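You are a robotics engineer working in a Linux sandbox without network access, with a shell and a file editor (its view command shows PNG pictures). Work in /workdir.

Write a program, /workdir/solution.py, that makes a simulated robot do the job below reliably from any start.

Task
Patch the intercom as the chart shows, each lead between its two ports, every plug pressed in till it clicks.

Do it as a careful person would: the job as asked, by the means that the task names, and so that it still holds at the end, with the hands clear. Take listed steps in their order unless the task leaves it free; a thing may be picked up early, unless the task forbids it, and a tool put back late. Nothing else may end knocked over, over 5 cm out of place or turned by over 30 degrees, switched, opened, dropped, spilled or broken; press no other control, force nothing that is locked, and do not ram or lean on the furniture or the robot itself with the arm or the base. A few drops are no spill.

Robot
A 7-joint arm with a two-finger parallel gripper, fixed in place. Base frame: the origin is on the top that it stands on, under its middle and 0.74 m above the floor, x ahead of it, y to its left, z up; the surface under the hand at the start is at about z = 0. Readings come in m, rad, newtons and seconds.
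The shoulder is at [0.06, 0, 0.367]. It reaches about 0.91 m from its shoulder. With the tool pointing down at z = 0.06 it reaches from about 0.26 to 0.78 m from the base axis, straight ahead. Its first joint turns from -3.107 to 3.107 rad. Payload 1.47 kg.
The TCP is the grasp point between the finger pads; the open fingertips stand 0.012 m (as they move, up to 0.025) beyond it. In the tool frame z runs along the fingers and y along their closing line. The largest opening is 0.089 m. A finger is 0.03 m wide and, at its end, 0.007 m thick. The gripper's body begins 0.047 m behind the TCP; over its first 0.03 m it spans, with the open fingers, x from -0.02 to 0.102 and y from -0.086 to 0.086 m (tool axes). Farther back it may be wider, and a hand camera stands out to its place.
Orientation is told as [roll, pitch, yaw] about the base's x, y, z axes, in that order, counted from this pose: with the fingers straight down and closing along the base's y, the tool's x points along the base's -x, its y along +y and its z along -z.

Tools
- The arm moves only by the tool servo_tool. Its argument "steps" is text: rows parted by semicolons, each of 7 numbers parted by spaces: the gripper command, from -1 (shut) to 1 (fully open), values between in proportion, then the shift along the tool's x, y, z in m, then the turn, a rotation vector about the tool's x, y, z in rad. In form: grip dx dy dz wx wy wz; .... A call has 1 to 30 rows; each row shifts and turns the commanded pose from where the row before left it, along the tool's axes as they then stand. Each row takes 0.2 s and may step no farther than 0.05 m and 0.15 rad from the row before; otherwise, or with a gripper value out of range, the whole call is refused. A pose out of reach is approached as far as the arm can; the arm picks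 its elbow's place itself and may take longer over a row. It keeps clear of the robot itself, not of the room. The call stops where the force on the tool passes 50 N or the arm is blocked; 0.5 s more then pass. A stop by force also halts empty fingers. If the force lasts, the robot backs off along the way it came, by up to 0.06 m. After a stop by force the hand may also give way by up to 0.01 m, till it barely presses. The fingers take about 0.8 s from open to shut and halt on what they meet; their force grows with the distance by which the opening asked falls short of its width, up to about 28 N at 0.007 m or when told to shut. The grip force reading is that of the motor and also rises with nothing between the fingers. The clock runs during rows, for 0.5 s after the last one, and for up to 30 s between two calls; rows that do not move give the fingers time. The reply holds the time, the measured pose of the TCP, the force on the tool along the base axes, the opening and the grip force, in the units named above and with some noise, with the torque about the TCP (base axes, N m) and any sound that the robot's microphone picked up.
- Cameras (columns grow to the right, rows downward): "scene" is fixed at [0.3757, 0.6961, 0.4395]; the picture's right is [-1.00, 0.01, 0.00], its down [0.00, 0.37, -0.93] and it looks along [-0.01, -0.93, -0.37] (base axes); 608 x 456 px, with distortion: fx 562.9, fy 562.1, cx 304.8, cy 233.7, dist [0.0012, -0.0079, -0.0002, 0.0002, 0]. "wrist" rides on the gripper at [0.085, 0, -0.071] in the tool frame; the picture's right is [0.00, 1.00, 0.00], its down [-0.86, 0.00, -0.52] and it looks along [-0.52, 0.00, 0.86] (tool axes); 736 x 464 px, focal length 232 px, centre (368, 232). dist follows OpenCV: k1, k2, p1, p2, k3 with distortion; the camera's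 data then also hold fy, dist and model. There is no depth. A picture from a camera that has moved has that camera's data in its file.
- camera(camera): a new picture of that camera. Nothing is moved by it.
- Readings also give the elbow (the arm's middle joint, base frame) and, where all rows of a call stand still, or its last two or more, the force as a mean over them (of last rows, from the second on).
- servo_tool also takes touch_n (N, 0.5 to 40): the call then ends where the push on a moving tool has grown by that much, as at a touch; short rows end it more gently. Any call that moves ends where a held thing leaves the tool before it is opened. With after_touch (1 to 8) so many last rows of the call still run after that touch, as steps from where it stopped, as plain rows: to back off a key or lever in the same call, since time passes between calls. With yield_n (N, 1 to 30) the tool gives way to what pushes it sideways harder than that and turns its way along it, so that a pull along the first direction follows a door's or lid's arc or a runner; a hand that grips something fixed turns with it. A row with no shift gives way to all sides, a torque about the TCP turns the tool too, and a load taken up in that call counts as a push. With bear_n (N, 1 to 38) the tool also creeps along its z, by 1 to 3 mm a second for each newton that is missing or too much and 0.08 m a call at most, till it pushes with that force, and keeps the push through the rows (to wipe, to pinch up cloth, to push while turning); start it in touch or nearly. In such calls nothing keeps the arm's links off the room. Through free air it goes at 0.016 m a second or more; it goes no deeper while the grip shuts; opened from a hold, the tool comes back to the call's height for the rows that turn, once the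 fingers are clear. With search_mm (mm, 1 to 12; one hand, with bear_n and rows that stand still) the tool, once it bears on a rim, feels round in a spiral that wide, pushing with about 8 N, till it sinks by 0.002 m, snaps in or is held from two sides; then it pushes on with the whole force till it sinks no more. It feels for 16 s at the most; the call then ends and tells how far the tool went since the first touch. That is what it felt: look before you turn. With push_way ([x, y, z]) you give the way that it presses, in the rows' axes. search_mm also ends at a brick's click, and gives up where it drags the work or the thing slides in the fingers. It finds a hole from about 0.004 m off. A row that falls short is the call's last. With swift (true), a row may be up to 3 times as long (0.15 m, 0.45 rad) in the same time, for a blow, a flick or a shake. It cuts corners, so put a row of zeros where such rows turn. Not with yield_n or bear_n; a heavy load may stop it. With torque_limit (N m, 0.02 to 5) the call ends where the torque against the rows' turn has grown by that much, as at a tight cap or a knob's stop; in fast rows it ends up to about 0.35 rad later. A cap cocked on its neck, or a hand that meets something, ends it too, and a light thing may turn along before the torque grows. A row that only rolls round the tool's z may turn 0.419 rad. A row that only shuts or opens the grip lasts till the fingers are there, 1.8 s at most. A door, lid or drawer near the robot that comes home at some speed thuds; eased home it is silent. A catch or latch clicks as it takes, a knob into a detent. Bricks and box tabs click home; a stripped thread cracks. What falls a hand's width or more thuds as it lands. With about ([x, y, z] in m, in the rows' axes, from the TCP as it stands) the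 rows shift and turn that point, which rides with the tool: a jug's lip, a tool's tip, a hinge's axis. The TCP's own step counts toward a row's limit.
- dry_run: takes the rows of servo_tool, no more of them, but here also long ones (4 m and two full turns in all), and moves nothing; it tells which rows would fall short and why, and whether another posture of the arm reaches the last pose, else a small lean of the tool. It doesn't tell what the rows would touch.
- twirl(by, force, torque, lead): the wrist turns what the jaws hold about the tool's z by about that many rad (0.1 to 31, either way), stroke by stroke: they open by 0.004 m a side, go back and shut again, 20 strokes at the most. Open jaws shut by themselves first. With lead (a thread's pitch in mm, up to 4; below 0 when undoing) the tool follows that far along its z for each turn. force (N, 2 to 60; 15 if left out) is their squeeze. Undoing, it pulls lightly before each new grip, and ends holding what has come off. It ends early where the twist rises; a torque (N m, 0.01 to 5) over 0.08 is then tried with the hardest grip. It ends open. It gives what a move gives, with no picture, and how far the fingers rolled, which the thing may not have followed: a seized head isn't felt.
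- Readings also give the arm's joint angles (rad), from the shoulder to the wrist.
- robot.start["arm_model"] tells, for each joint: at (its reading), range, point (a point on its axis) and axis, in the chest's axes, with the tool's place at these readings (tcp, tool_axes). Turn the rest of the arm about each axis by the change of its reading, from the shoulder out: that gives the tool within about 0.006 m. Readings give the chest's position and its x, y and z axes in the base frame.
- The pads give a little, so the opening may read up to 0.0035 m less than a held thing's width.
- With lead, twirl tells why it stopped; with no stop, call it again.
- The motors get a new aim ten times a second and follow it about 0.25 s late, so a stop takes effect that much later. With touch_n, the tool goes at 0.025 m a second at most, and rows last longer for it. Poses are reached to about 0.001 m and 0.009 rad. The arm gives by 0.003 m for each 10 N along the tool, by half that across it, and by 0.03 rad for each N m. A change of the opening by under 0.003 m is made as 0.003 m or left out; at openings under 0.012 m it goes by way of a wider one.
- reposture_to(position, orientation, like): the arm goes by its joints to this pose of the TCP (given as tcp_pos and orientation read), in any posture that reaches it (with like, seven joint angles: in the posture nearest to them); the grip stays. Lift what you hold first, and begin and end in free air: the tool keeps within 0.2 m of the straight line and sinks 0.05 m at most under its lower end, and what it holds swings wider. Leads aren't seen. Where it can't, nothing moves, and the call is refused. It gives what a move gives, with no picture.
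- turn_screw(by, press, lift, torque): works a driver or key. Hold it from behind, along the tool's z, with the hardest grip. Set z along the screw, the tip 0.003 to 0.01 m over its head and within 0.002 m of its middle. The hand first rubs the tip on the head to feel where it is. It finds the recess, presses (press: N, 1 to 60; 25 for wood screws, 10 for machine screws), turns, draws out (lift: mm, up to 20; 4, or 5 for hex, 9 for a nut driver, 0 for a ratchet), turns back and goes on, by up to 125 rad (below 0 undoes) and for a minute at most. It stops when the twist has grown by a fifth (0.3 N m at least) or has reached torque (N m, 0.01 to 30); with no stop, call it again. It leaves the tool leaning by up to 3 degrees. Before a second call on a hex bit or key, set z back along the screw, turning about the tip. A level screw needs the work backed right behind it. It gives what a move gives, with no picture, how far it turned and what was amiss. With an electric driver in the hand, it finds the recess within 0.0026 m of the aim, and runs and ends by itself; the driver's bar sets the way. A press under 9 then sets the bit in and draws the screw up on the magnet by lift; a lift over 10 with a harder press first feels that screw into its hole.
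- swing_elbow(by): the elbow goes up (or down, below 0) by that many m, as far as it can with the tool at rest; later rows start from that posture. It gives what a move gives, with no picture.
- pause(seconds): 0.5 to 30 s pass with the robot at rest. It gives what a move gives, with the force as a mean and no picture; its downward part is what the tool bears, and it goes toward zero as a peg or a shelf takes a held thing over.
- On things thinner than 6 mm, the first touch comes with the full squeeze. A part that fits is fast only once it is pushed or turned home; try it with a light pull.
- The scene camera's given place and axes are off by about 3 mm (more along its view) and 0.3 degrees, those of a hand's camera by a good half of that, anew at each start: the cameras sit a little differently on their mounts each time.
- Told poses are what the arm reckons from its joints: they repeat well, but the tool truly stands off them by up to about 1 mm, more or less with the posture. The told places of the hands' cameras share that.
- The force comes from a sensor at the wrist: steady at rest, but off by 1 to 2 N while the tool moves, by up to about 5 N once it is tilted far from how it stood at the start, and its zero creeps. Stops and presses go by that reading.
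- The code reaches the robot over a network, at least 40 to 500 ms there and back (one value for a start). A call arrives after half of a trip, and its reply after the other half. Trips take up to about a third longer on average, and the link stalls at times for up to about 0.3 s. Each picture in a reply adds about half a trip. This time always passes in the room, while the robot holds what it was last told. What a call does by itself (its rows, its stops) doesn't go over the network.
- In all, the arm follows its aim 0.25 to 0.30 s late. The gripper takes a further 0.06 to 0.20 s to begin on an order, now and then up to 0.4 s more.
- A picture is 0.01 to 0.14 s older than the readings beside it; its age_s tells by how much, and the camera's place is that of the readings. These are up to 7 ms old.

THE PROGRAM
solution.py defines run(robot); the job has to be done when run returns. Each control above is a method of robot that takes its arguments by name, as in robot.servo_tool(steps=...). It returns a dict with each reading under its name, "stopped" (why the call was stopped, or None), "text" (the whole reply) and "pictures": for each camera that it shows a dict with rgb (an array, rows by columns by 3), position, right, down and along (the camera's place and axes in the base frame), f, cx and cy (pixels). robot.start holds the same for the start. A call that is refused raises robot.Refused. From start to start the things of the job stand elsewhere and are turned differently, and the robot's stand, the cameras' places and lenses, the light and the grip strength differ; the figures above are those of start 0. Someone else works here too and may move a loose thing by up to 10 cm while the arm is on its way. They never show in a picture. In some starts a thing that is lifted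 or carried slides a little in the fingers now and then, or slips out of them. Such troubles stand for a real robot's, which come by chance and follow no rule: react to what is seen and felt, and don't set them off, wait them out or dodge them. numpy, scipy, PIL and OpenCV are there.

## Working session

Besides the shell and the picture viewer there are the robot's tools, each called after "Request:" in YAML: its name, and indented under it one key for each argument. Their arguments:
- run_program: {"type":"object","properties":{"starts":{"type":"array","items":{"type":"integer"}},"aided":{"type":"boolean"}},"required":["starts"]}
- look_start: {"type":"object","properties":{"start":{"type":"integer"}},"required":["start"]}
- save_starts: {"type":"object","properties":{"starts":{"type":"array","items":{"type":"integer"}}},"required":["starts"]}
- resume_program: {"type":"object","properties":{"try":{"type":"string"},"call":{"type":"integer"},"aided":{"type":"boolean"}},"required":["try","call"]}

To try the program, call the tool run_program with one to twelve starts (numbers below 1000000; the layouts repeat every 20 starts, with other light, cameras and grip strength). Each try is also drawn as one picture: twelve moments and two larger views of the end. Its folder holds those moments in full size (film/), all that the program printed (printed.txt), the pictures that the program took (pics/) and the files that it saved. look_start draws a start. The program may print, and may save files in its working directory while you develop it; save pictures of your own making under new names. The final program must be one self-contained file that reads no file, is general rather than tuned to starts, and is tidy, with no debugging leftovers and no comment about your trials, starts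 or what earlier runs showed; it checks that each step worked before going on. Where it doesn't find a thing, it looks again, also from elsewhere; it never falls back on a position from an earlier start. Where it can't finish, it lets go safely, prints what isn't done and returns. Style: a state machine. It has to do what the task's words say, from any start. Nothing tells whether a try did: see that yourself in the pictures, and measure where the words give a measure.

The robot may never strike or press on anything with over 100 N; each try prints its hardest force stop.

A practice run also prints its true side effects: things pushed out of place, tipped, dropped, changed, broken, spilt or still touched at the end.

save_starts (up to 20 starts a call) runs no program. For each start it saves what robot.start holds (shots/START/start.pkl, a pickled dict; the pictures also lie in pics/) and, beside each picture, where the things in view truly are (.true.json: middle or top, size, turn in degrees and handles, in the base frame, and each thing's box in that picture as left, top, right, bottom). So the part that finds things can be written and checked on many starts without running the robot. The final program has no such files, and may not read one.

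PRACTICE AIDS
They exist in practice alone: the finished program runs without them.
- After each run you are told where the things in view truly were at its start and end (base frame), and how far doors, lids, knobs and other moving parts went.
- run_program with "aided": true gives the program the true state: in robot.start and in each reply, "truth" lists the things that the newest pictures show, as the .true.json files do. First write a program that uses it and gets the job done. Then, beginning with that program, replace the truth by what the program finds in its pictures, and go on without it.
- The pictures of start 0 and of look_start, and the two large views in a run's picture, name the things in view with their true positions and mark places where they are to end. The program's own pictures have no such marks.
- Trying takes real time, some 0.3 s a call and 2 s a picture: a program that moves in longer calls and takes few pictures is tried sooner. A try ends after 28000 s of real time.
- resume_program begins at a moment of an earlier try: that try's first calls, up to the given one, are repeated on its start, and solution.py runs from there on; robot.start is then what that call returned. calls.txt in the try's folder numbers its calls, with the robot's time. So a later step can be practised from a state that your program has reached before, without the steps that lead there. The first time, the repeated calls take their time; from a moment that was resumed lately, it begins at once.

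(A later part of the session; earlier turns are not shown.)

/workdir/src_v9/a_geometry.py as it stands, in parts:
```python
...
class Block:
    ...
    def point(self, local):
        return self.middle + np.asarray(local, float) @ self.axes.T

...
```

```bash
cd /workdir && sed -i '/^from scipy import ndimage$/d' src/a_geometry.py && sh dev/build.sh && python - <<'E'
import symtable,builtins,re,ast
s=open('/workdir/solution.py').read()
top=symtable.symtable(s,'s','exec'); g={x.get_name() for x in top.get_symbols() if x.is_assigned() or x.is_imported() or x.is_namespace()}
def walk(t):
    for x in t.get_symbols():
        if x.is_global() and x.is_referenced() and x.get_name() not in g and not hasattr(builtins,x.get_name()): print('undefined',t.get_name(),x.get_name())
        if t.get_type()=='function' and x.is_local() and not x.is_referenced() and not x.is_parameter() and x.get_name()!='_' and not any(x.get_name() in [y.get_name() for y in c.get_symbols()] for c in t.get_children()): print('unused local',t.get_name(),x.get_name())
    for c in t.get_children(): walk(c)
walk(top)
import solution
E
md5sum solution.py; rm -rf src_v9; cp -r src src_v9; cp solution.py solution_v9_clean.py
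```

```text
unused local find_boxes plane
unused local find_boxes around
unused local find_boxes holes
unused local misses fitted
unused local read_chart axes
unused local read_chart labels
unused local read_chart character
unused local hidden distance
unused local hidden rays
unused local links_clear links
unused local fit_plug visible
unused local visible rays
unused local plug_seen visible
unused local make_room out
unused local ports_to_try in_time
unused local find_boxes lid
unused local measure_boxes side
unused local measure_boxes middle
unused local measure_boxes facing
unused local find_plug colour
unused local find_plug found
unused local release port
eafa2aaa5e71033194b5448420762be9  solution.py
```

Request:
run_program:
  starts: [400,402,401,403,406,413,414,416,418,419,411,412]
  aided: false

```text
start 400: the program ran to its end; ended at 2453 s after 1208 calls; force stops 0; side effects: none; picture: runs/054_start400/film.png
truly, at the start (base frame, m): red patch lead middle [0.39, 0.085, 0.003]; red plug middle [0.29, 0.147, 0.007], turned -111.0 degrees; red plug middle [0.275, 0.107, 0.007], turned -111.0 degrees; blue patch lead middle [0.176, -0.455, 0.004]; blue plug middle [0.113, -0.355, 0.007], turned -136.0 degrees; blue plug middle [0.082, -0.387, 0.007], turned -140.0 degrees; yellow patch lead middle [0.501, -0.109, 0.003]; yellow plug middle [0.466, -0.034, 0.007], turned -144.0 degrees; yellow plug middle [0.432, -0.059, 0.007], turned -144.0 degrees; green patch lead middle [0.067, -0.379, 0.003]; orange patch lead middle [0.583, -0.032, 0.003]; orange plug middle [0.556, 0.077, 0.007], turned -165.0 degrees; orange plug middle [0.515, 0.066, 0.007], turned -165.0 degrees
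truly, at the end (base frame, m): red patch lead middle [0.296, -0.203, 0.106]; red plug middle [0.212, -0.142, 0.042], turned -135.0 degrees; red plug middle [0.381, -0.17, 0.067], turned -134.0 degrees; blue patch lead middle [0.27, -0.25, 0.081]; blue plug middle [0.347, -0.205, 0.067], turned 45.0 degrees; blue plug middle [0.141, -0.213, 0.042], turned -135.0 degrees; yellow patch lead middle [0.301, -0.181, 0.091]; yellow plug middle [0.311, -0.24, 0.067], turned 44.0 degrees; yellow plug middle [0.282, -0.071, 0.042], turned 46.0 degrees; green patch lead middle [0.217, -0.254, 0.073]; green plug middle [0.177, -0.177, 0.042], turned -136.0 degrees; green plug middle [0.276, -0.276, 0.067], turned -136.0 degrees; orange patch lead middle [0.28, -0.23, 0.114]; orange plug middle [0.24, -0.312, 0.067], turned -135.0 degrees; orange plug middle [0.247, -0.106, 0.042], turned -135.0 degrees; patch chart middle [0.5, -0.3, 0.133], turned -135.0 degrees

start 402: the program ran to its end; ended at 2692 s after 1235 calls; force stops 0; side effects: none; picture: runs/054_start402/film.png
truly, at the start (base frame, m): red patch lead middle [0.513, 0.145, 0.003]; red plug middle [0.419, 0.215, 0.007], turned -116.0 degrees; red plug middle [0.401, 0.178, 0.007], turned -116.0 degrees; blue patch lead middle [0.104, -0.325, 0.003]; blue plug middle [0.108, -0.208, 0.007], turned -171.0 degrees; blue plug middle [0.066, -0.214, 0.007], turned -171.0 degrees; yellow patch lead middle [0.413, 0.08, 0.003]; yellow plug middle [0.303, 0.12, 0.007], turned -100.0 degrees; yellow plug middle [0.296, 0.079, 0.007], turned -100.0 degrees; green patch lead middle [0.115, -0.473, 0.003]; green plug middle [0.064, -0.367, 0.007], turned -144.0 degrees; green plug middle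 [0.03, -0.392, 0.007], turned -144.0 degrees; orange patch lead middle [0.717, 0.098, 0.003]; orange plug middle [0.622, 0.166, 0.007], turned -116.0 degrees; orange plug middle [0.605, 0.131, 0.007], turned -118.0 degrees; patch chart middle [0.46, -0.382, 0.133], turned -134.0 degrees
truly, at the end (base frame, m): red patch lead middle [0.343, -0.072, 0.106]; red plug middle [0.452, -0.099, 0.067], turned -134.0 degrees; red plug middle [0.283, -0.071, 0.042], turned -135.0 degrees; blue patch lead middle [0.341, -0.135, 0.076]; blue plug middle [0.212, -0.142, 0.042], turned -133.0 degrees; blue plug middle [0.417, -0.134, 0.067], turned -134.0 degrees; yellow patch lead middle [0.328, -0.1, 0.082]; yellow plug middle [0.382, -0.17, 0.067], turned -135.0 degrees; yellow plug middle [0.354, 0.0, 0.042], turned 45.0 degrees; green patch lead middle [0.36, -0.141, 0.077]; green plug middle [0.248, -0.106, 0.042], turned -135.0 degrees; green plug middle [0.347, -0.205, 0.067], turned -136.0 degrees; orange patch lead middle [0.366, -0.138, 0.087]; orange plug middle [0.312, -0.241, 0.067], turned -135.0 degrees; orange plug middle [0.318, -0.036, 0.042], turned 44.0 degrees

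start 401: the program ran to its end; ended at 2161 s after 1000 calls; force stops 0; side effects: none; picture: runs/054_start401/film.png
truly, at the start (base frame, m): red patch lead middle [0.243, 0.538, 0.003]; red plug middle [0.126, 0.53, 0.007], turned -75.0 degrees; red plug middle [0.137, 0.489, 0.007], turned -75.0 degrees; blue patch lead middle [0.262, 0.087, 0.004]; blue plug middle [0.15, 0.105, 0.007], turned -52.0 degrees; blue plug middle [0.175, 0.072, 0.007], turned -52.0 degrees; yellow patch lead middle [0.45, 0.538, 0.003]; yellow plug middle [0.337, 0.506, 0.007], turned -64.0 degrees; yellow plug middle [0.355, 0.469, 0.007], turned -64.0 degrees; green patch lead middle [0.446, -0.074, 0.003]; green plug middle [0.326, -0.082, 0.007], turned -59.0 degrees; green plug middle [0.348, -0.118, 0.007], turned -59.0 degrees; orange patch lead middle [0.232, 0.647, 0.003]; orange plug middle [0.115, 0.636, 0.007], turned -74.0 degrees; orange plug middle [0.127, 0.596, 0.007], turned -74.0 degrees
truly, at the end (base frame, m): red patch lead middle [0.296, 0.323, 0.076]; red plug middle [0.25, 0.25, 0.042], turned 90.0 degrees; red plug middle [0.389, 0.35, 0.067], turned 90.0 degrees; blue patch lead middle [0.307, 0.243, 0.084]; blue plug middle [0.39, 0.3, 0.066], turned 90.0 degrees; blue plug middle [0.25, 0.15, 0.042], turned 90.0 degrees; yellow patch lead middle [0.297, 0.271, 0.096]; yellow plug middle [0.39, 0.25, 0.067], turned -90.0 degrees; yellow plug middle [0.25, 0.35, 0.042], turned 90.0 degrees; green patch lead middle [0.314, 0.254, 0.077]; green plug middle [0.389, 0.2, 0.067], turned -90.0 degrees; green plug middle [0.25, 0.2, 0.042], turned 89.0 degrees; orange patch lead middle [0.34, 0.226, 0.107]; orange plug middle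 [0.39, 0.15, 0.067], turned 90.0 degrees; orange plug middle [0.25, 0.3, 0.042], turned 90.0 degrees

start 403: the program ran to its end; ended at 1607 s after 824 calls; force stops 0; side effects: none; picture: runs/054_start403/film.png
truly, at the start (base frame, m): red patch lead middle [0.34, 0.234, 0.003]; red plug middle [0.236, 0.18, 0.007], turned -51.0 degrees; red plug middle [0.262, 0.147, 0.007], turned -51.0 degrees; blue patch lead middle [0.229, -0.314, 0.003]; blue plug middle [0.118, -0.294, 0.007], turned -53.0 degrees; blue plug middle [0.143, -0.327, 0.007], turned -53.0 degrees; yellow patch lead middle [0.277, 0.06, 0.003]; yellow plug middle [0.167, 0.1, 0.007], turned -99.0 degrees; yellow plug middle [0.16, 0.058, 0.007], turned -99.0 degrees; green patch lead middle [0.403, -0.521, 0.003]; green plug middle [0.29, -0.492, 0.007], turned -94.0 degrees; green plug middle [0.287, -0.534, 0.007], turned -94.0 degrees; orange patch lead middle [0.338, 0.31, 0.003]; orange plug middle [0.225, 0.281, 0.007], turned -67.0 degrees; orange plug middle [0.242, 0.243, 0.007], turned -66.0 degrees; patch chart middle [0.606, -0.25, 0.133], turned -95.0 degrees
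truly, at the end (base frame, m): red patch lead middle [0.284, -0.062, 0.087]; red plug middle [0.25, -0.15, 0.042], turned -90.0 degrees; red plug middle [0.39, -0.05, 0.067], turned -90.0 degrees; blue patch lead middle [0.301, -0.134, 0.075]; blue plug middle [0.39, -0.1, 0.067], turned 90.0 degrees; blue plug middle [0.25, -0.25, 0.042], turned 90.0 degrees; yellow patch lead middle [0.339, -0.105, 0.081]; yellow plug middle [0.25, -0.05, 0.042], turned -90.0 degrees; yellow plug middle [0.39, -0.149, 0.067], turned 90.0 degrees; green patch lead middle [0.31, -0.259, 0.116]; green plug middle [0.251, -0.201, 0.042], turned 90.0 degrees; green plug middle [0.39, -0.2, 0.067], turned -90.0 degrees; orange patch lead middle [0.274, -0.209, 0.089]; orange plug middle [0.39, -0.25, 0.067], turned 90.0 degrees; orange plug middle [0.25, -0.1, 0.042], turned 90.0 degrees; patch chart middle [0.606, -0.25, 0.133], turned -95.0 degrees

start 406: the program ran to its end; ended at 3084 s after 1546 calls; force stops 0; side effects: none; picture: runs/054_start406/film.png
truly, at the start (base frame, m): red patch lead middle [0.231, 0.469, 0.003]; red plug middle [0.124, 0.516, 0.007], turned -103.0 degrees; red plug middle [0.114, 0.475, 0.007], turned -103.0 degrees; blue patch lead middle [0.331, 0.0, 0.003]; blue plug middle [0.238, 0.07, 0.007], turned -117.0 degrees; blue plug middle [0.219, 0.032, 0.007], turned -117.0 degrees; yellow patch lead middle [0.239, 0.41, 0.005]; yellow plug middle [0.154, 0.405, 0.007], turned -117.0 degrees; yellow plug middle [0.135, 0.368, 0.007], turned -117.0 degrees; green patch lead middle [0.39, -0.125, 0.003]; green plug middle [0.291, -0.063, 0.007], turned -112.0 degrees; green plug middle [0.275, -0.102, 0.007], turned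 -112.0 degrees; orange patch lead middle [0.214, 0.637, 0.003]; orange plug middle [0.097, 0.642, 0.007], turned -82.0 degrees; orange plug middle [0.103, 0.6, 0.007], turned -82.0 degrees; patch chart middle [0.611, 0.195, 0.133], turned -93.0 degrees
truly, at the end (base frame, m): red patch lead middle [0.335, 0.307, 0.075]; red plug middle [0.25, 0.251, 0.042], turned -90.0 degrees; red plug middle [0.39, 0.35, 0.067], turned 91.0 degrees; blue patch lead middle [0.323, 0.226, 0.086]; blue plug middle [0.39, 0.3, 0.067], turned 90.0 degrees; blue plug middle [0.25, 0.151, 0.042], turned 90.0 degrees; yellow patch lead middle [0.302, 0.255, 0.074]; yellow plug middle [0.39, 0.25, 0.067], turned 88.0 degrees; yellow plug middle [0.25, 0.35, 0.042], turned 91.0 degrees; green patch lead middle [0.308, 0.193, 0.063]; green plug middle [0.39, 0.201, 0.067], turned 89.0 degrees; green plug middle [0.25, 0.2, 0.042], turned -90.0 degrees; orange patch lead middle [0.342, 0.259, 0.089]; orange plug middle [0.39, 0.15, 0.067], turned -90.0 degrees; orange plug middle [0.25, 0.3, 0.042], turned 89.0 degrees; patch chart middle [0.611, 0.199, 0.133], turned -93.0 degrees

start 413: the program ran to its end; ended at 2553 s after 1207 calls; force stops 0; side effects: none; picture: runs/054_start413/film.png
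truly, at the start (base frame, m): red patch lead middle [0.289, 0.023, 0.004]; blue patch lead middle [0.287, -0.49, 0.003]; blue plug middle [0.17, -0.502, 0.007], turned -72.0 degrees; blue plug middle [0.183, -0.542, 0.007], turned -72.0 degrees; yellow patch lead middle [0.282, -0.044, 0.005]; yellow plug middle [0.172, -0.079, 0.007], turned -61.0 degrees; yellow plug middle [0.19, -0.117, 0.007], turned -62.0 degrees; green patch lead middle [0.16, -0.58, 0.003]; green plug middle [0.043, -0.606, 0.007], turned -53.0 degrees; green plug middle [0.068, -0.64, 0.007], turned -53.0 degrees; orange patch lead middle [0.288, 0.179, 0.003]; orange plug middle [0.186, 0.123, 0.007], turned -51.0 degrees; orange plug middle [0.212, 0.091, 0.007], turned -51.0 degrees; patch chart middle [0.482, -0.283, 0.133], turned -93.0 degrees
truly, at the end (base frame, m): red patch lead middle [0.251, -0.277, 0.112]; red plug middle [0.15, -0.3, 0.042], turned -90.0 degrees; red plug middle [0.29, -0.201, 0.067], turned 90.0 degrees; blue patch lead middle [0.194, -0.305, 0.099]; blue plug middle [0.15, -0.4, 0.042], turned 89.0 degrees; blue plug middle [0.289, -0.25, 0.067], turned -90.0 degrees; yellow patch lead middle [0.193, -0.28, 0.068]; yellow plug middle [0.29, -0.3, 0.067], turned -91.0 degrees; yellow plug middle [0.15, -0.2, 0.042], turned -91.0 degrees; green patch lead middle [0.191, -0.389, 0.074]; green plug middle [0.15, -0.35, 0.042], turned 91.0 degrees; green plug middle [0.29, -0.35, 0.067], turned -90.0 degrees; orange patch lead middle [0.188, -0.338, 0.058]; orange plug middle [0.15, -0.25, 0.042], turned 90.0 degrees; orange plug middle [0.29, -0.4, 0.067], turned 90.0 degrees; patch chart middle [0.482, -0.283, 0.133], turned -93.0 degrees

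start 414: the program ran to its end; ended at 2157 s after 1108 calls; force stops 0; side effects: none; picture: runs/054_start414/film.png
truly, at the start (base frame, m): red patch lead middle [0.411, 0.11, 0.003]; red plug middle [0.317, 0.18, 0.007], turned -116.0 degrees; red plug middle [0.299, 0.142, 0.007], turned -116.0 degrees; blue patch lead middle [0.223, -0.327, 0.003]; blue plug middle [0.142, -0.243, 0.007], turned -124.0 degrees; blue plug middle [0.118, -0.278, 0.007], turned -124.0 degrees; yellow patch lead middle [0.279, 0.009, 0.019]; yellow plug middle [0.174, 0.042, 0.007], turned -122.0 degrees; green patch lead middle [0.313, -0.477, 0.003]; green plug middle [0.218, -0.409, 0.007], turned -115.0 degrees; green plug middle [0.2, -0.447, 0.007], turned -115.0 degrees; orange patch lead middle [0.422, 0.348, 0.003]; orange plug middle [0.309, 0.316, 0.007], turned -64.0 degrees; orange plug middle [0.328, 0.279, 0.007], turned -64.0 degrees; patch chart middle [0.593, -0.115, 0.133], turned -89.0 degrees
truly, at the end (base frame, m): red patch lead middle [0.334, -0.132, 0.093]; red plug middle [0.39, -0.05, 0.067], turned -91.0 degrees; red plug middle [0.25, -0.15, 0.042], turned 90.0 degrees; blue patch lead middle [0.337, -0.165, 0.08]; blue plug middle [0.25, -0.25, 0.042], turned 90.0 degrees; blue plug middle [0.39, -0.1, 0.067], turned 90.0 degrees; yellow patch lead middle [0.338, -0.099, 0.077]; yellow plug middle [0.25, -0.05, 0.042], turned -90.0 degrees; yellow plug middle [0.39, -0.149, 0.067], turned 89.0 degrees; green patch lead middle [0.337, -0.249, 0.084]; green plug middle [0.25, -0.2, 0.042], turned 90.0 degrees; green plug middle [0.391, -0.2, 0.067], turned -90.0 degrees; orange patch lead middle [0.3, -0.211,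 0.072]; orange plug middle [0.39, -0.25, 0.066], turned -90.0 degrees; orange plug middle [0.25, -0.1, 0.042], turned 90.0 degrees; patch chart middle [0.593, -0.115, 0.133], turned -89.0 degrees

start 416: the program ran to its end; ended at 3701 s after 1825 calls; force stops 2, the hardest at 50 N; side effects: none; picture: runs/054_start416/film.png
truly, at the start (base frame, m): red patch lead middle [0.243, 0.332, 0.008]; red plug middle [0.142, 0.371, 0.007], turned -100.0 degrees; red plug middle [0.135, 0.33, 0.007], turned -100.0 degrees; blue patch lead middle [0.297, -0.049, 0.003]; blue plug middle [0.182, -0.029, 0.007], turned -90.0 degrees; blue plug middle [0.183, -0.071, 0.007], turned -90.0 degrees; yellow patch lead middle [0.394, 0.42, 0.003]; yellow plug middle [0.284, 0.381, 0.007], turned -60.0 degrees; yellow plug middle [0.305, 0.344, 0.007], turned -60.0 degrees; green patch lead middle [0.422, -0.253, 0.003]; green plug middle [0.32, -0.197, 0.007], turned -109.0 degrees; green plug middle [0.307, -0.237, 0.007], turned -109.0 degrees; orange patch lead middle [0.276, 0.528, 0.003]; orange plug middle [0.17, 0.479, 0.007], turned -55.0 degrees; orange plug middle [0.195, 0.445, 0.007], turned -55.0 degrees; patch chart middle [0.594, 0.072, 0.133], turned -99.0 degrees
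truly, at the end (base frame, m): red patch lead middle [0.303, 0.205, 0.072]; red plug middle [0.39, 0.25, 0.067], turned -89.0 degrees; red plug middle [0.25, 0.15, 0.042], turned 91.0 degrees; blue patch lead middle [0.355, 0.105, 0.085]; blue plug middle [0.25, 0.05, 0.042], turned -89.0 degrees; blue plug middle [0.39, 0.201, 0.067], turned -89.0 degrees; yellow patch lead middle [0.288, 0.162, 0.073]; yellow plug middle [0.25, 0.25, 0.042], turned 91.0 degrees; yellow plug middle [0.389, 0.149, 0.067], turned 90.0 degrees; green patch lead middle [0.346, 0.122, 0.073]; green plug middle [0.25, 0.1, 0.042], turned 90.0 degrees; green plug middle [0.39, 0.1, 0.067], turned -90.0 degrees; orange patch lead middle [0.351, 0.128, 0.091]; orange plug middle [0.39, 0.05, 0.067], turned 91.0 degrees; orange plug middle [0.25, 0.2, 0.042], turned 90.0 degrees; patch chart middle [0.594, 0.072, 0.133], turned -99.0 degrees

start 418: the program ran to its end; ended at 2289 s after 1055 calls; force stops 0; side effects: none; picture: runs/054_start418/film.png
truly, at the start (base frame, m): red patch lead middle [0.273, 0.141, 0.003]; red plug middle [0.157, 0.122, 0.007], turned -91.0 degrees; blue patch lead middle [0.251, -0.317, 0.003]; blue plug middle [0.133, -0.311, 0.007], turned -55.0 degrees; blue plug middle [0.157, -0.346, 0.007], turned -55.0 degrees; yellow patch lead middle [0.351, 0.042, 0.003]; yellow plug middle [0.242, 0.083, 0.007], turned -102.0 degrees; yellow plug middle [0.234, 0.042, 0.007], turned -102.0 degrees; green patch lead middle [0.27, -0.417, 0.003]; green plug middle [0.154, -0.417, 0.007], turned -80.0 degrees; green plug middle [0.161, -0.458, 0.007], turned -80.0 degrees; orange patch lead middle [0.403, 0.265, 0.003]; orange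 plug middle [0.287, 0.283, 0.007], turned -89.0 degrees; orange plug middle [0.288, 0.241, 0.007], turned -89.0 degrees
truly, at the end (base frame, m): red patch lead middle [0.289, -0.071, 0.074]; red plug middle [0.39, -0.05, 0.067], turned 89.0 degrees; red plug middle [0.25, -0.151, 0.042], turned -90.0 degrees; blue patch lead middle [0.315, -0.149, 0.066]; blue plug middle [0.25, -0.251, 0.042], turned 91.0 degrees; blue plug middle [0.39, -0.1, 0.067], turned -88.0 degrees; yellow patch lead middle [0.315, -0.14, 0.074]; yellow plug middle [0.39, -0.15, 0.067], turned -90.0 degrees; yellow plug middle [0.25, -0.05, 0.042], turned -91.0 degrees; green patch lead middle [0.313, -0.232, 0.08]; green plug middle [0.25, -0.2, 0.042], turned 91.0 degrees; green plug middle [0.39, -0.2, 0.067], turned -90.0 degrees; orange patch lead middle [0.297, -0.18, 0.061]; orange plug middle [0.25, -0.1, 0.042], turned 90.0 degrees; orange plug middle [0.39, -0.249, 0.067], turned 90.0 degrees; patch chart middle [0.617, -0.209, 0.133], turned -92.0 degrees

start 419: the program ran to its end; ended at 3128 s after 1271 calls; force stops 0; side effects: none; picture: runs/054_start419/film.png
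truly, at the start (base frame, m): red patch lead middle [0.2, 0.071, 0.004]; red plug middle [0.172, 0.005, 0.007], turned -70.0 degrees; red plug middle [0.186, -0.034, 0.007], turned -70.0 degrees; blue patch lead middle [0.558, -0.194, 0.003]; blue plug middle [0.464, -0.265, 0.007], turned -38.0 degrees; blue plug middle [0.497, -0.291, 0.007], turned -38.0 degrees; yellow patch lead middle [0.305, 0.144, 0.003]; yellow plug middle [0.224, 0.059, 0.007], turned -34.0 degrees; yellow plug middle [0.259, 0.036, 0.007], turned -34.0 degrees; green patch lead middle [0.768, -0.147, 0.003]; green plug middle [0.675, -0.222, 0.007], turned -28.0 degrees; green plug middle [0.712, -0.242, 0.007], turned -28.0 degrees; orange patch lead middle [0.272, 0.363, 0.003]; orange plug middle [0.188, 0.281, 0.007], turned -35.0 degrees; orange plug middle [0.222, 0.257, 0.007], turned -35.0 degrees; patch chart middle [0.694, 0.103, 0.133], turned -47.0 degrees
truly, at the end (base frame, m): red patch lead middle [0.393, 0.038, 0.069]; red plug middle [0.452, 0.099, 0.067], turned -45.0 degrees; red plug middle [0.424, -0.071, 0.042], turned -45.0 degrees; blue patch lead middle [0.515, -0.034, 0.086]; blue plug middle [0.495, -0.141, 0.042], turned 136.0 degrees; blue plug middle [0.488, 0.064, 0.067], turned 136.0 degrees; yellow patch lead middle [0.46, -0.024, 0.07]; yellow plug middle [0.354, 0.0, 0.042], turned 135.0 degrees; yellow plug middle [0.523, 0.028, 0.067], turned 135.0 degrees; green patch lead middle [0.487, -0.011, 0.091]; green plug middle [0.559, -0.007, 0.067], turned -45.0 degrees; green plug middle [0.46, -0.106, 0.042], turned 134.0 degrees; orange patch lead middle [0.514, -0.006, 0.077]; orange plug middle [0.594, -0.042, 0.067], turned -44.0 degrees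; orange plug middle [0.389, -0.036, 0.042], turned -45.0 degrees; patch chart middle [0.694, 0.103, 0.133], turned -47.0 degrees

start 411: the program ran to its end; ended at 2075 s after 1002 calls; force stops 0; side effects: none; picture: runs/054_start411/film.png
truly, at the start (base frame, m): red patch lead middle [0.431, 0.193, 0.005]; red plug middle [0.325, 0.14, 0.007], turned -56.0 degrees; red plug middle [0.345, 0.122, 0.007], turned -63.0 degrees; blue patch lead middle [0.328, -0.476, 0.003]; blue plug middle [0.225, -0.42, 0.007], turned -108.0 degrees; blue plug middle [0.212, -0.46, 0.007], turned -108.0 degrees; yellow patch lead middle [0.334, 0.087, 0.003]; yellow plug middle [0.23, 0.037, 0.007], turned -71.0 degrees; green patch lead middle [0.41, -0.516, 0.004]; green plug middle [0.294, -0.525, 0.007], turned -75.0 degrees; green plug middle [0.304, -0.566, 0.007], turned -75.0 degrees; orange patch lead middle [0.408, 0.229, 0.003]; orange plug middle [0.299, 0.265, 0.007], turned -94.0 degrees; orange plug middle [0.289, 0.225, 0.007], turned -97.0 degrees
truly, at the end (base frame, m): red patch lead middle [0.308, -0.182, 0.072]; red plug middle [0.39, -0.1, 0.067], turned 90.0 degrees; red plug middle [0.25, -0.2, 0.042], turned -90.0 degrees; blue patch lead middle [0.284, -0.183, 0.1]; blue plug middle [0.25, -0.3, 0.042], turned 89.0 degrees; blue plug middle [0.39, -0.15, 0.067], turned -89.0 degrees; yellow patch lead middle [0.31, -0.182, 0.062]; yellow plug middle [0.39, -0.2, 0.067], turned -90.0 degrees; yellow plug middle [0.25, -0.1, 0.042], turned 90.0 degrees; green patch lead middle [0.317, -0.305, 0.065]; green plug middle [0.391, -0.251, 0.067], turned 90.0 degrees; green plug middle [0.25, -0.25, 0.042], turned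 90.0 degrees; orange patch lead middle [0.31, -0.229, 0.069]; orange plug middle [0.39, -0.3, 0.067], turned 91.0 degrees; orange plug middle [0.25, -0.149, 0.042], turned 90.0 degrees; patch chart middle [0.578, -0.262, 0.133], turned -97.0 degrees

start 412: the program ran to its end; ended at 2433 s after 1215 calls; force stops 0; side effects: none; picture: runs/054_start412/film.png
truly, at the start (base frame, m): red patch lead middle [0.28, 0.515, 0.009]; red plug middle [0.165, 0.497, 0.007], turned -69.0 degrees; red plug middle [0.179, 0.458, 0.007], turned -69.0 degrees; blue patch lead middle [0.431, -0.118, 0.024]; blue plug middle [0.357, -0.093, 0.007], turned -89.0 degrees; blue plug middle [0.358, -0.135, 0.007], turned -89.0 degrees; yellow patch lead middle [0.286, 0.378, 0.003]; yellow plug middle [0.169, 0.385, 0.007], turned -83.0 degrees; yellow plug middle [0.174, 0.344, 0.007], turned -83.0 degrees; green patch lead middle [0.346, -0.17, 0.003]; green plug middle [0.227, -0.167, 0.007], turned -76.0 degrees; green plug middle [0.237, -0.208, 0.007], turned -76.0 degrees; orange patch lead middle [0.388, 0.496, 0.003]; orange plug middle [0.289, 0.558, 0.007], turned -112.0 degrees; orange plug middle [0.274, 0.519, 0.007], turned -112.0 degrees; patch chart middle [0.565, 0.112, 0.133], turned -97.0 degrees
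truly, at the end (base frame, m): red patch lead middle [0.343, 0.157, 0.121]; red plug middle [0.25, 0.15, 0.042], turned 91.0 degrees; red plug middle [0.391, 0.249, 0.067], turned -90.0 degrees; blue patch lead middle [0.316, 0.111, 0.082]; blue plug middle [0.251, 0.05, 0.042], turned -89.0 degrees; blue plug middle [0.39, 0.2, 0.067], turned 89.0 degrees; yellow patch lead middle [0.278, 0.189, 0.081]; yellow plug middle [0.25, 0.25, 0.042], turned 90.0 degrees; yellow plug middle [0.39, 0.15, 0.067], turned 91.0 degrees; green patch lead middle [0.314, 0.095, 0.064]; green plug middle [0.25, 0.1, 0.042], turned 90.0 degrees; green plug middle [0.39, 0.1, 0.067], turned -91.0 degrees; orange patch lead middle [0.32, 0.134, 0.133]; orange plug middle [0.25, 0.2, 0.042], turned 90.0 degrees; orange plug middle [0.39, 0.05, 0.067], turned 91.0 degrees; patch chart middle [0.565, 0.112, 0.133], turned -97.0 degrees
```

```bash
cd /workdir && md5sum solution.py solution_v9_clean.py && for d in runs/054_*; do echo "$d printed:[$(cat $d/printed.txt 2>/dev/null | head -3)] $(ls $d | tr '\n' ' ')"; done; head -5 runs/054_start416/calls.txt | cut -c1-250; cat runs/054_*/calls.txt | grep -oiE "stopped.*" | sed -E 's/[0-9.]+/N/g' | cut -c1-110 | sort | uniq -c | sort -rn | head -20; ls runs/054_start416/film
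```

```text
eafa2aaa5e71033194b5448420762be9  solution.py
eafa2aaa5e71033194b5448420762be9  solution_v9_clean.py
runs/054_start400 printed:[] calls.txt film film.png pics printed.txt solution.py 
runs/054_start401 printed:[] calls.txt film film.png pics printed.txt solution.py 
runs/054_start402 printed:[] calls.txt film film.png pics printed.txt solution.py 
runs/054_start403 printed:[] calls.txt film film.png pics printed.txt solution.py 
runs/054_start406 printed:[] calls.txt film film.png pics printed.txt solution.py 
runs/054_start411 printed:[] calls.txt film film.png pics printed.txt solution.py 
runs/054_start412 printed:[] calls.txt film film.png pics printed.txt solution.py 
runs/054_start413 printed:[] calls.txt film film.png pics printed.txt solution.py 
runs/054_start414 printed:[] calls.txt film film.png pics printed.txt solution.py 
runs/054_start416 printed:[] calls.txt film film.png pics printed.txt solution.py 
runs/054_start418 printed:[] calls.txt film film.png pics printed.txt solution.py 
runs/054_start419 printed:[] calls.txt film film.png pics printed.txt solution.py 
1 3.4 s reposture_to
2 3.6 s camera
3 5.7 s reposture_to
4 5.8 s camera
5 7.8 s reposture_to
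00_0s.png
01_82s.png
02_184s.png
03_362s.png
04_713s.png
05_983s.png
06_1219s.png
07_1669s.png
08_2301s.png
09_2829s.png
10_3303s.png
11_3701s.png
```

View /workdir/runs/054_start416/film.png

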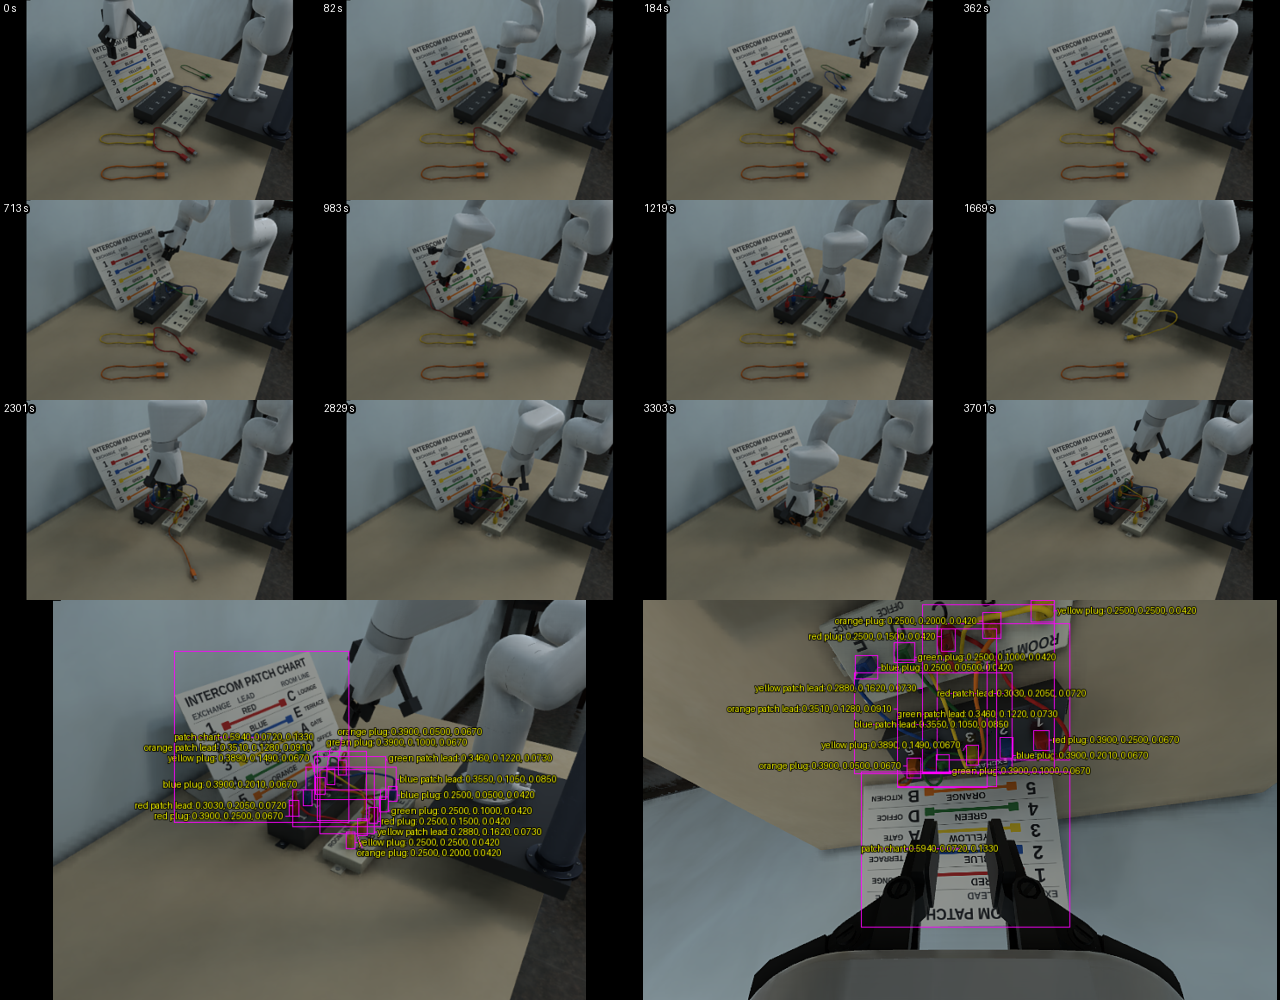

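```bash
cd /workdir && python - <<'E'
from PIL import Image, ImageDraw
import glob
ds=sorted(glob.glob('runs/054_*'))
W,H=456,342
out=Image.new('RGB',(W*4,H*3))
for i,d in enumerate(ds):
    im=Image.open(sorted(glob.glob(d+'/film/*.png'))[-1]).convert('RGB').resize((W,H))
    im=im.point(lambda v:min(255,int(255*(v/255)**0.7)))
    ImageDraw.Draw(im).text((4,4),d[-3:],fill=(255,0,255)); out.paste(im,(i%4*W,i//4*H))
out.save('dev/ends054.png')
E
cat runs/054_*/calls.txt | cut -d' ' -f4- | sed -E 's/[0-9.]+/N/g' | cut -c1-140 | sort | uniq -c | sort -rn | head -20; grep -nE " 5[0-9] N|passed|force" runs/054_start416/calls.txt | head
```

```text
  10947 servo_tool
   1945 reposture_to
   1591 camera
```

View /workdir/dev/ends054.png

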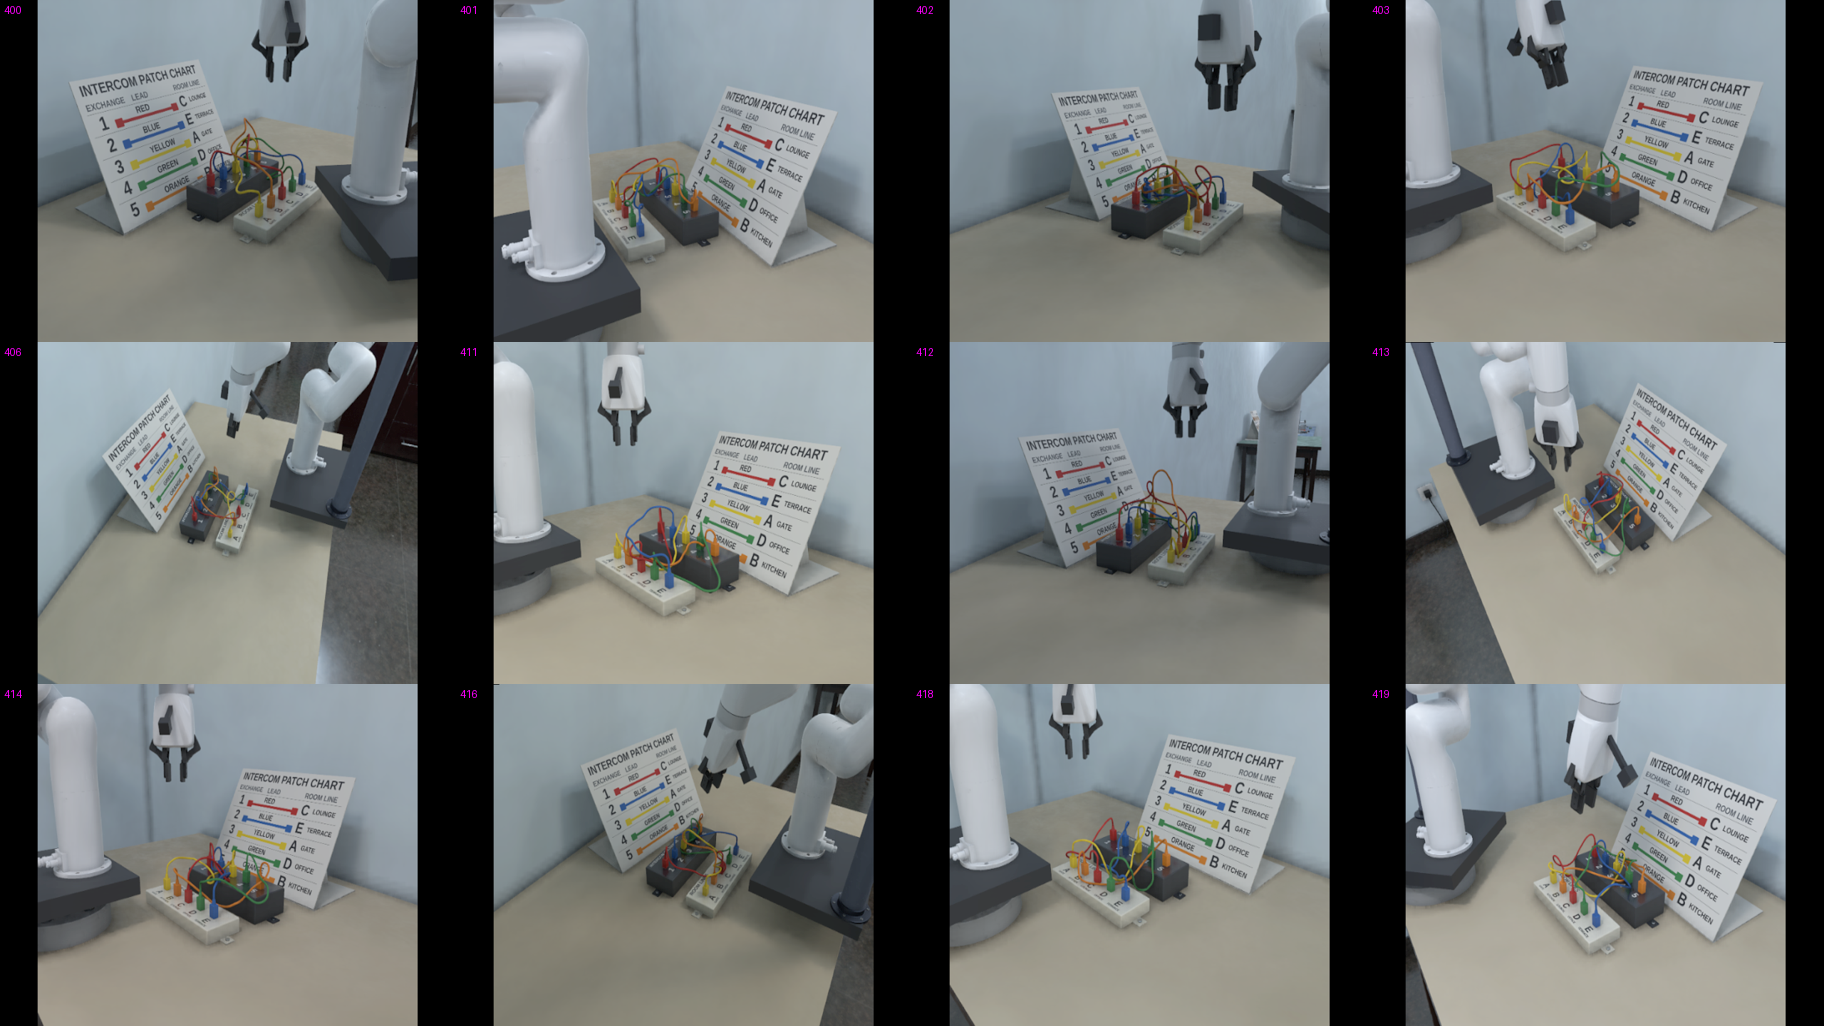

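```bash
cd /workdir && for d in runs/054_*; do cmp -s $d/solution.py solution.py && echo -n "same " || echo -n "DIFF "; done; echo; grep -nE "^\s*#|  # " solution.py; grep -niE "\b(trial run|start [0-9]|earlier run|debug|truth|pickle|todo|practice)\b|[^_a-z]open\(" solution.py; grep -n "^import\|^from" solution.py; tail -9 solution.py
```

```text
same same same same same same same same same same same same 
23:# ---------------------------------------------------------------------------------------- geometry
124:# ------------------------------------------------------------------------------------ hand and arm
312:# ---------------------------------------------------------------------------------------- pictures
314:# Hue (degrees), the hue's leeway and the saturation from which a pixel counts as of that colour.
391:# -------------------------------------------------------------------------------- the two port boxes
517:# --------------------------------------------------------------------------------------- the chart
605:# ------------------------------------------------------------------------- what the hand must avoid
612:# Half sizes of the space over the boxes that cables take: most of them, and their standing loops too.
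614:# High postures for detours; a joint given as nan goes on as it would without the detour.
795:# ------------------------------------------------------------------------------------ plugs and cables
1087:# -------------------------------------------------------------------------------------------- plans
1363:# ---------------------------------------------------------------------------------- moving and looking
1507:# ------------------------------------------------------------------------------------------- the job
1601:    # ---- getting to know the site
1657:    # ---- getting hold of a plug
1809:    # ---- with something in the fingers
2069:    # ---- checking the work
7:import collections
8:import copy
9:import enum
10:import functools
11:import itertools
13:import cv2
14:import numpy as np
15:from scipy.optimize import least_squares, linear_sum_assignment
16:from scipy.sparse.csgraph import dijkstra
17:from scipy.spatial.transform import Rotation


def run(robot):
    job = Job(robot)
    job.work()
    for (box, port), colour in job.open_ports().items():
        print(f"Not done: the {colour} lead is not in port {port + 1} (from the left) of the {job.site.boxes[box].name} box.")
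    if not job.wiring:
        print("Not done: the boxes or the chart could not be made out, so nothing was patched.")
```

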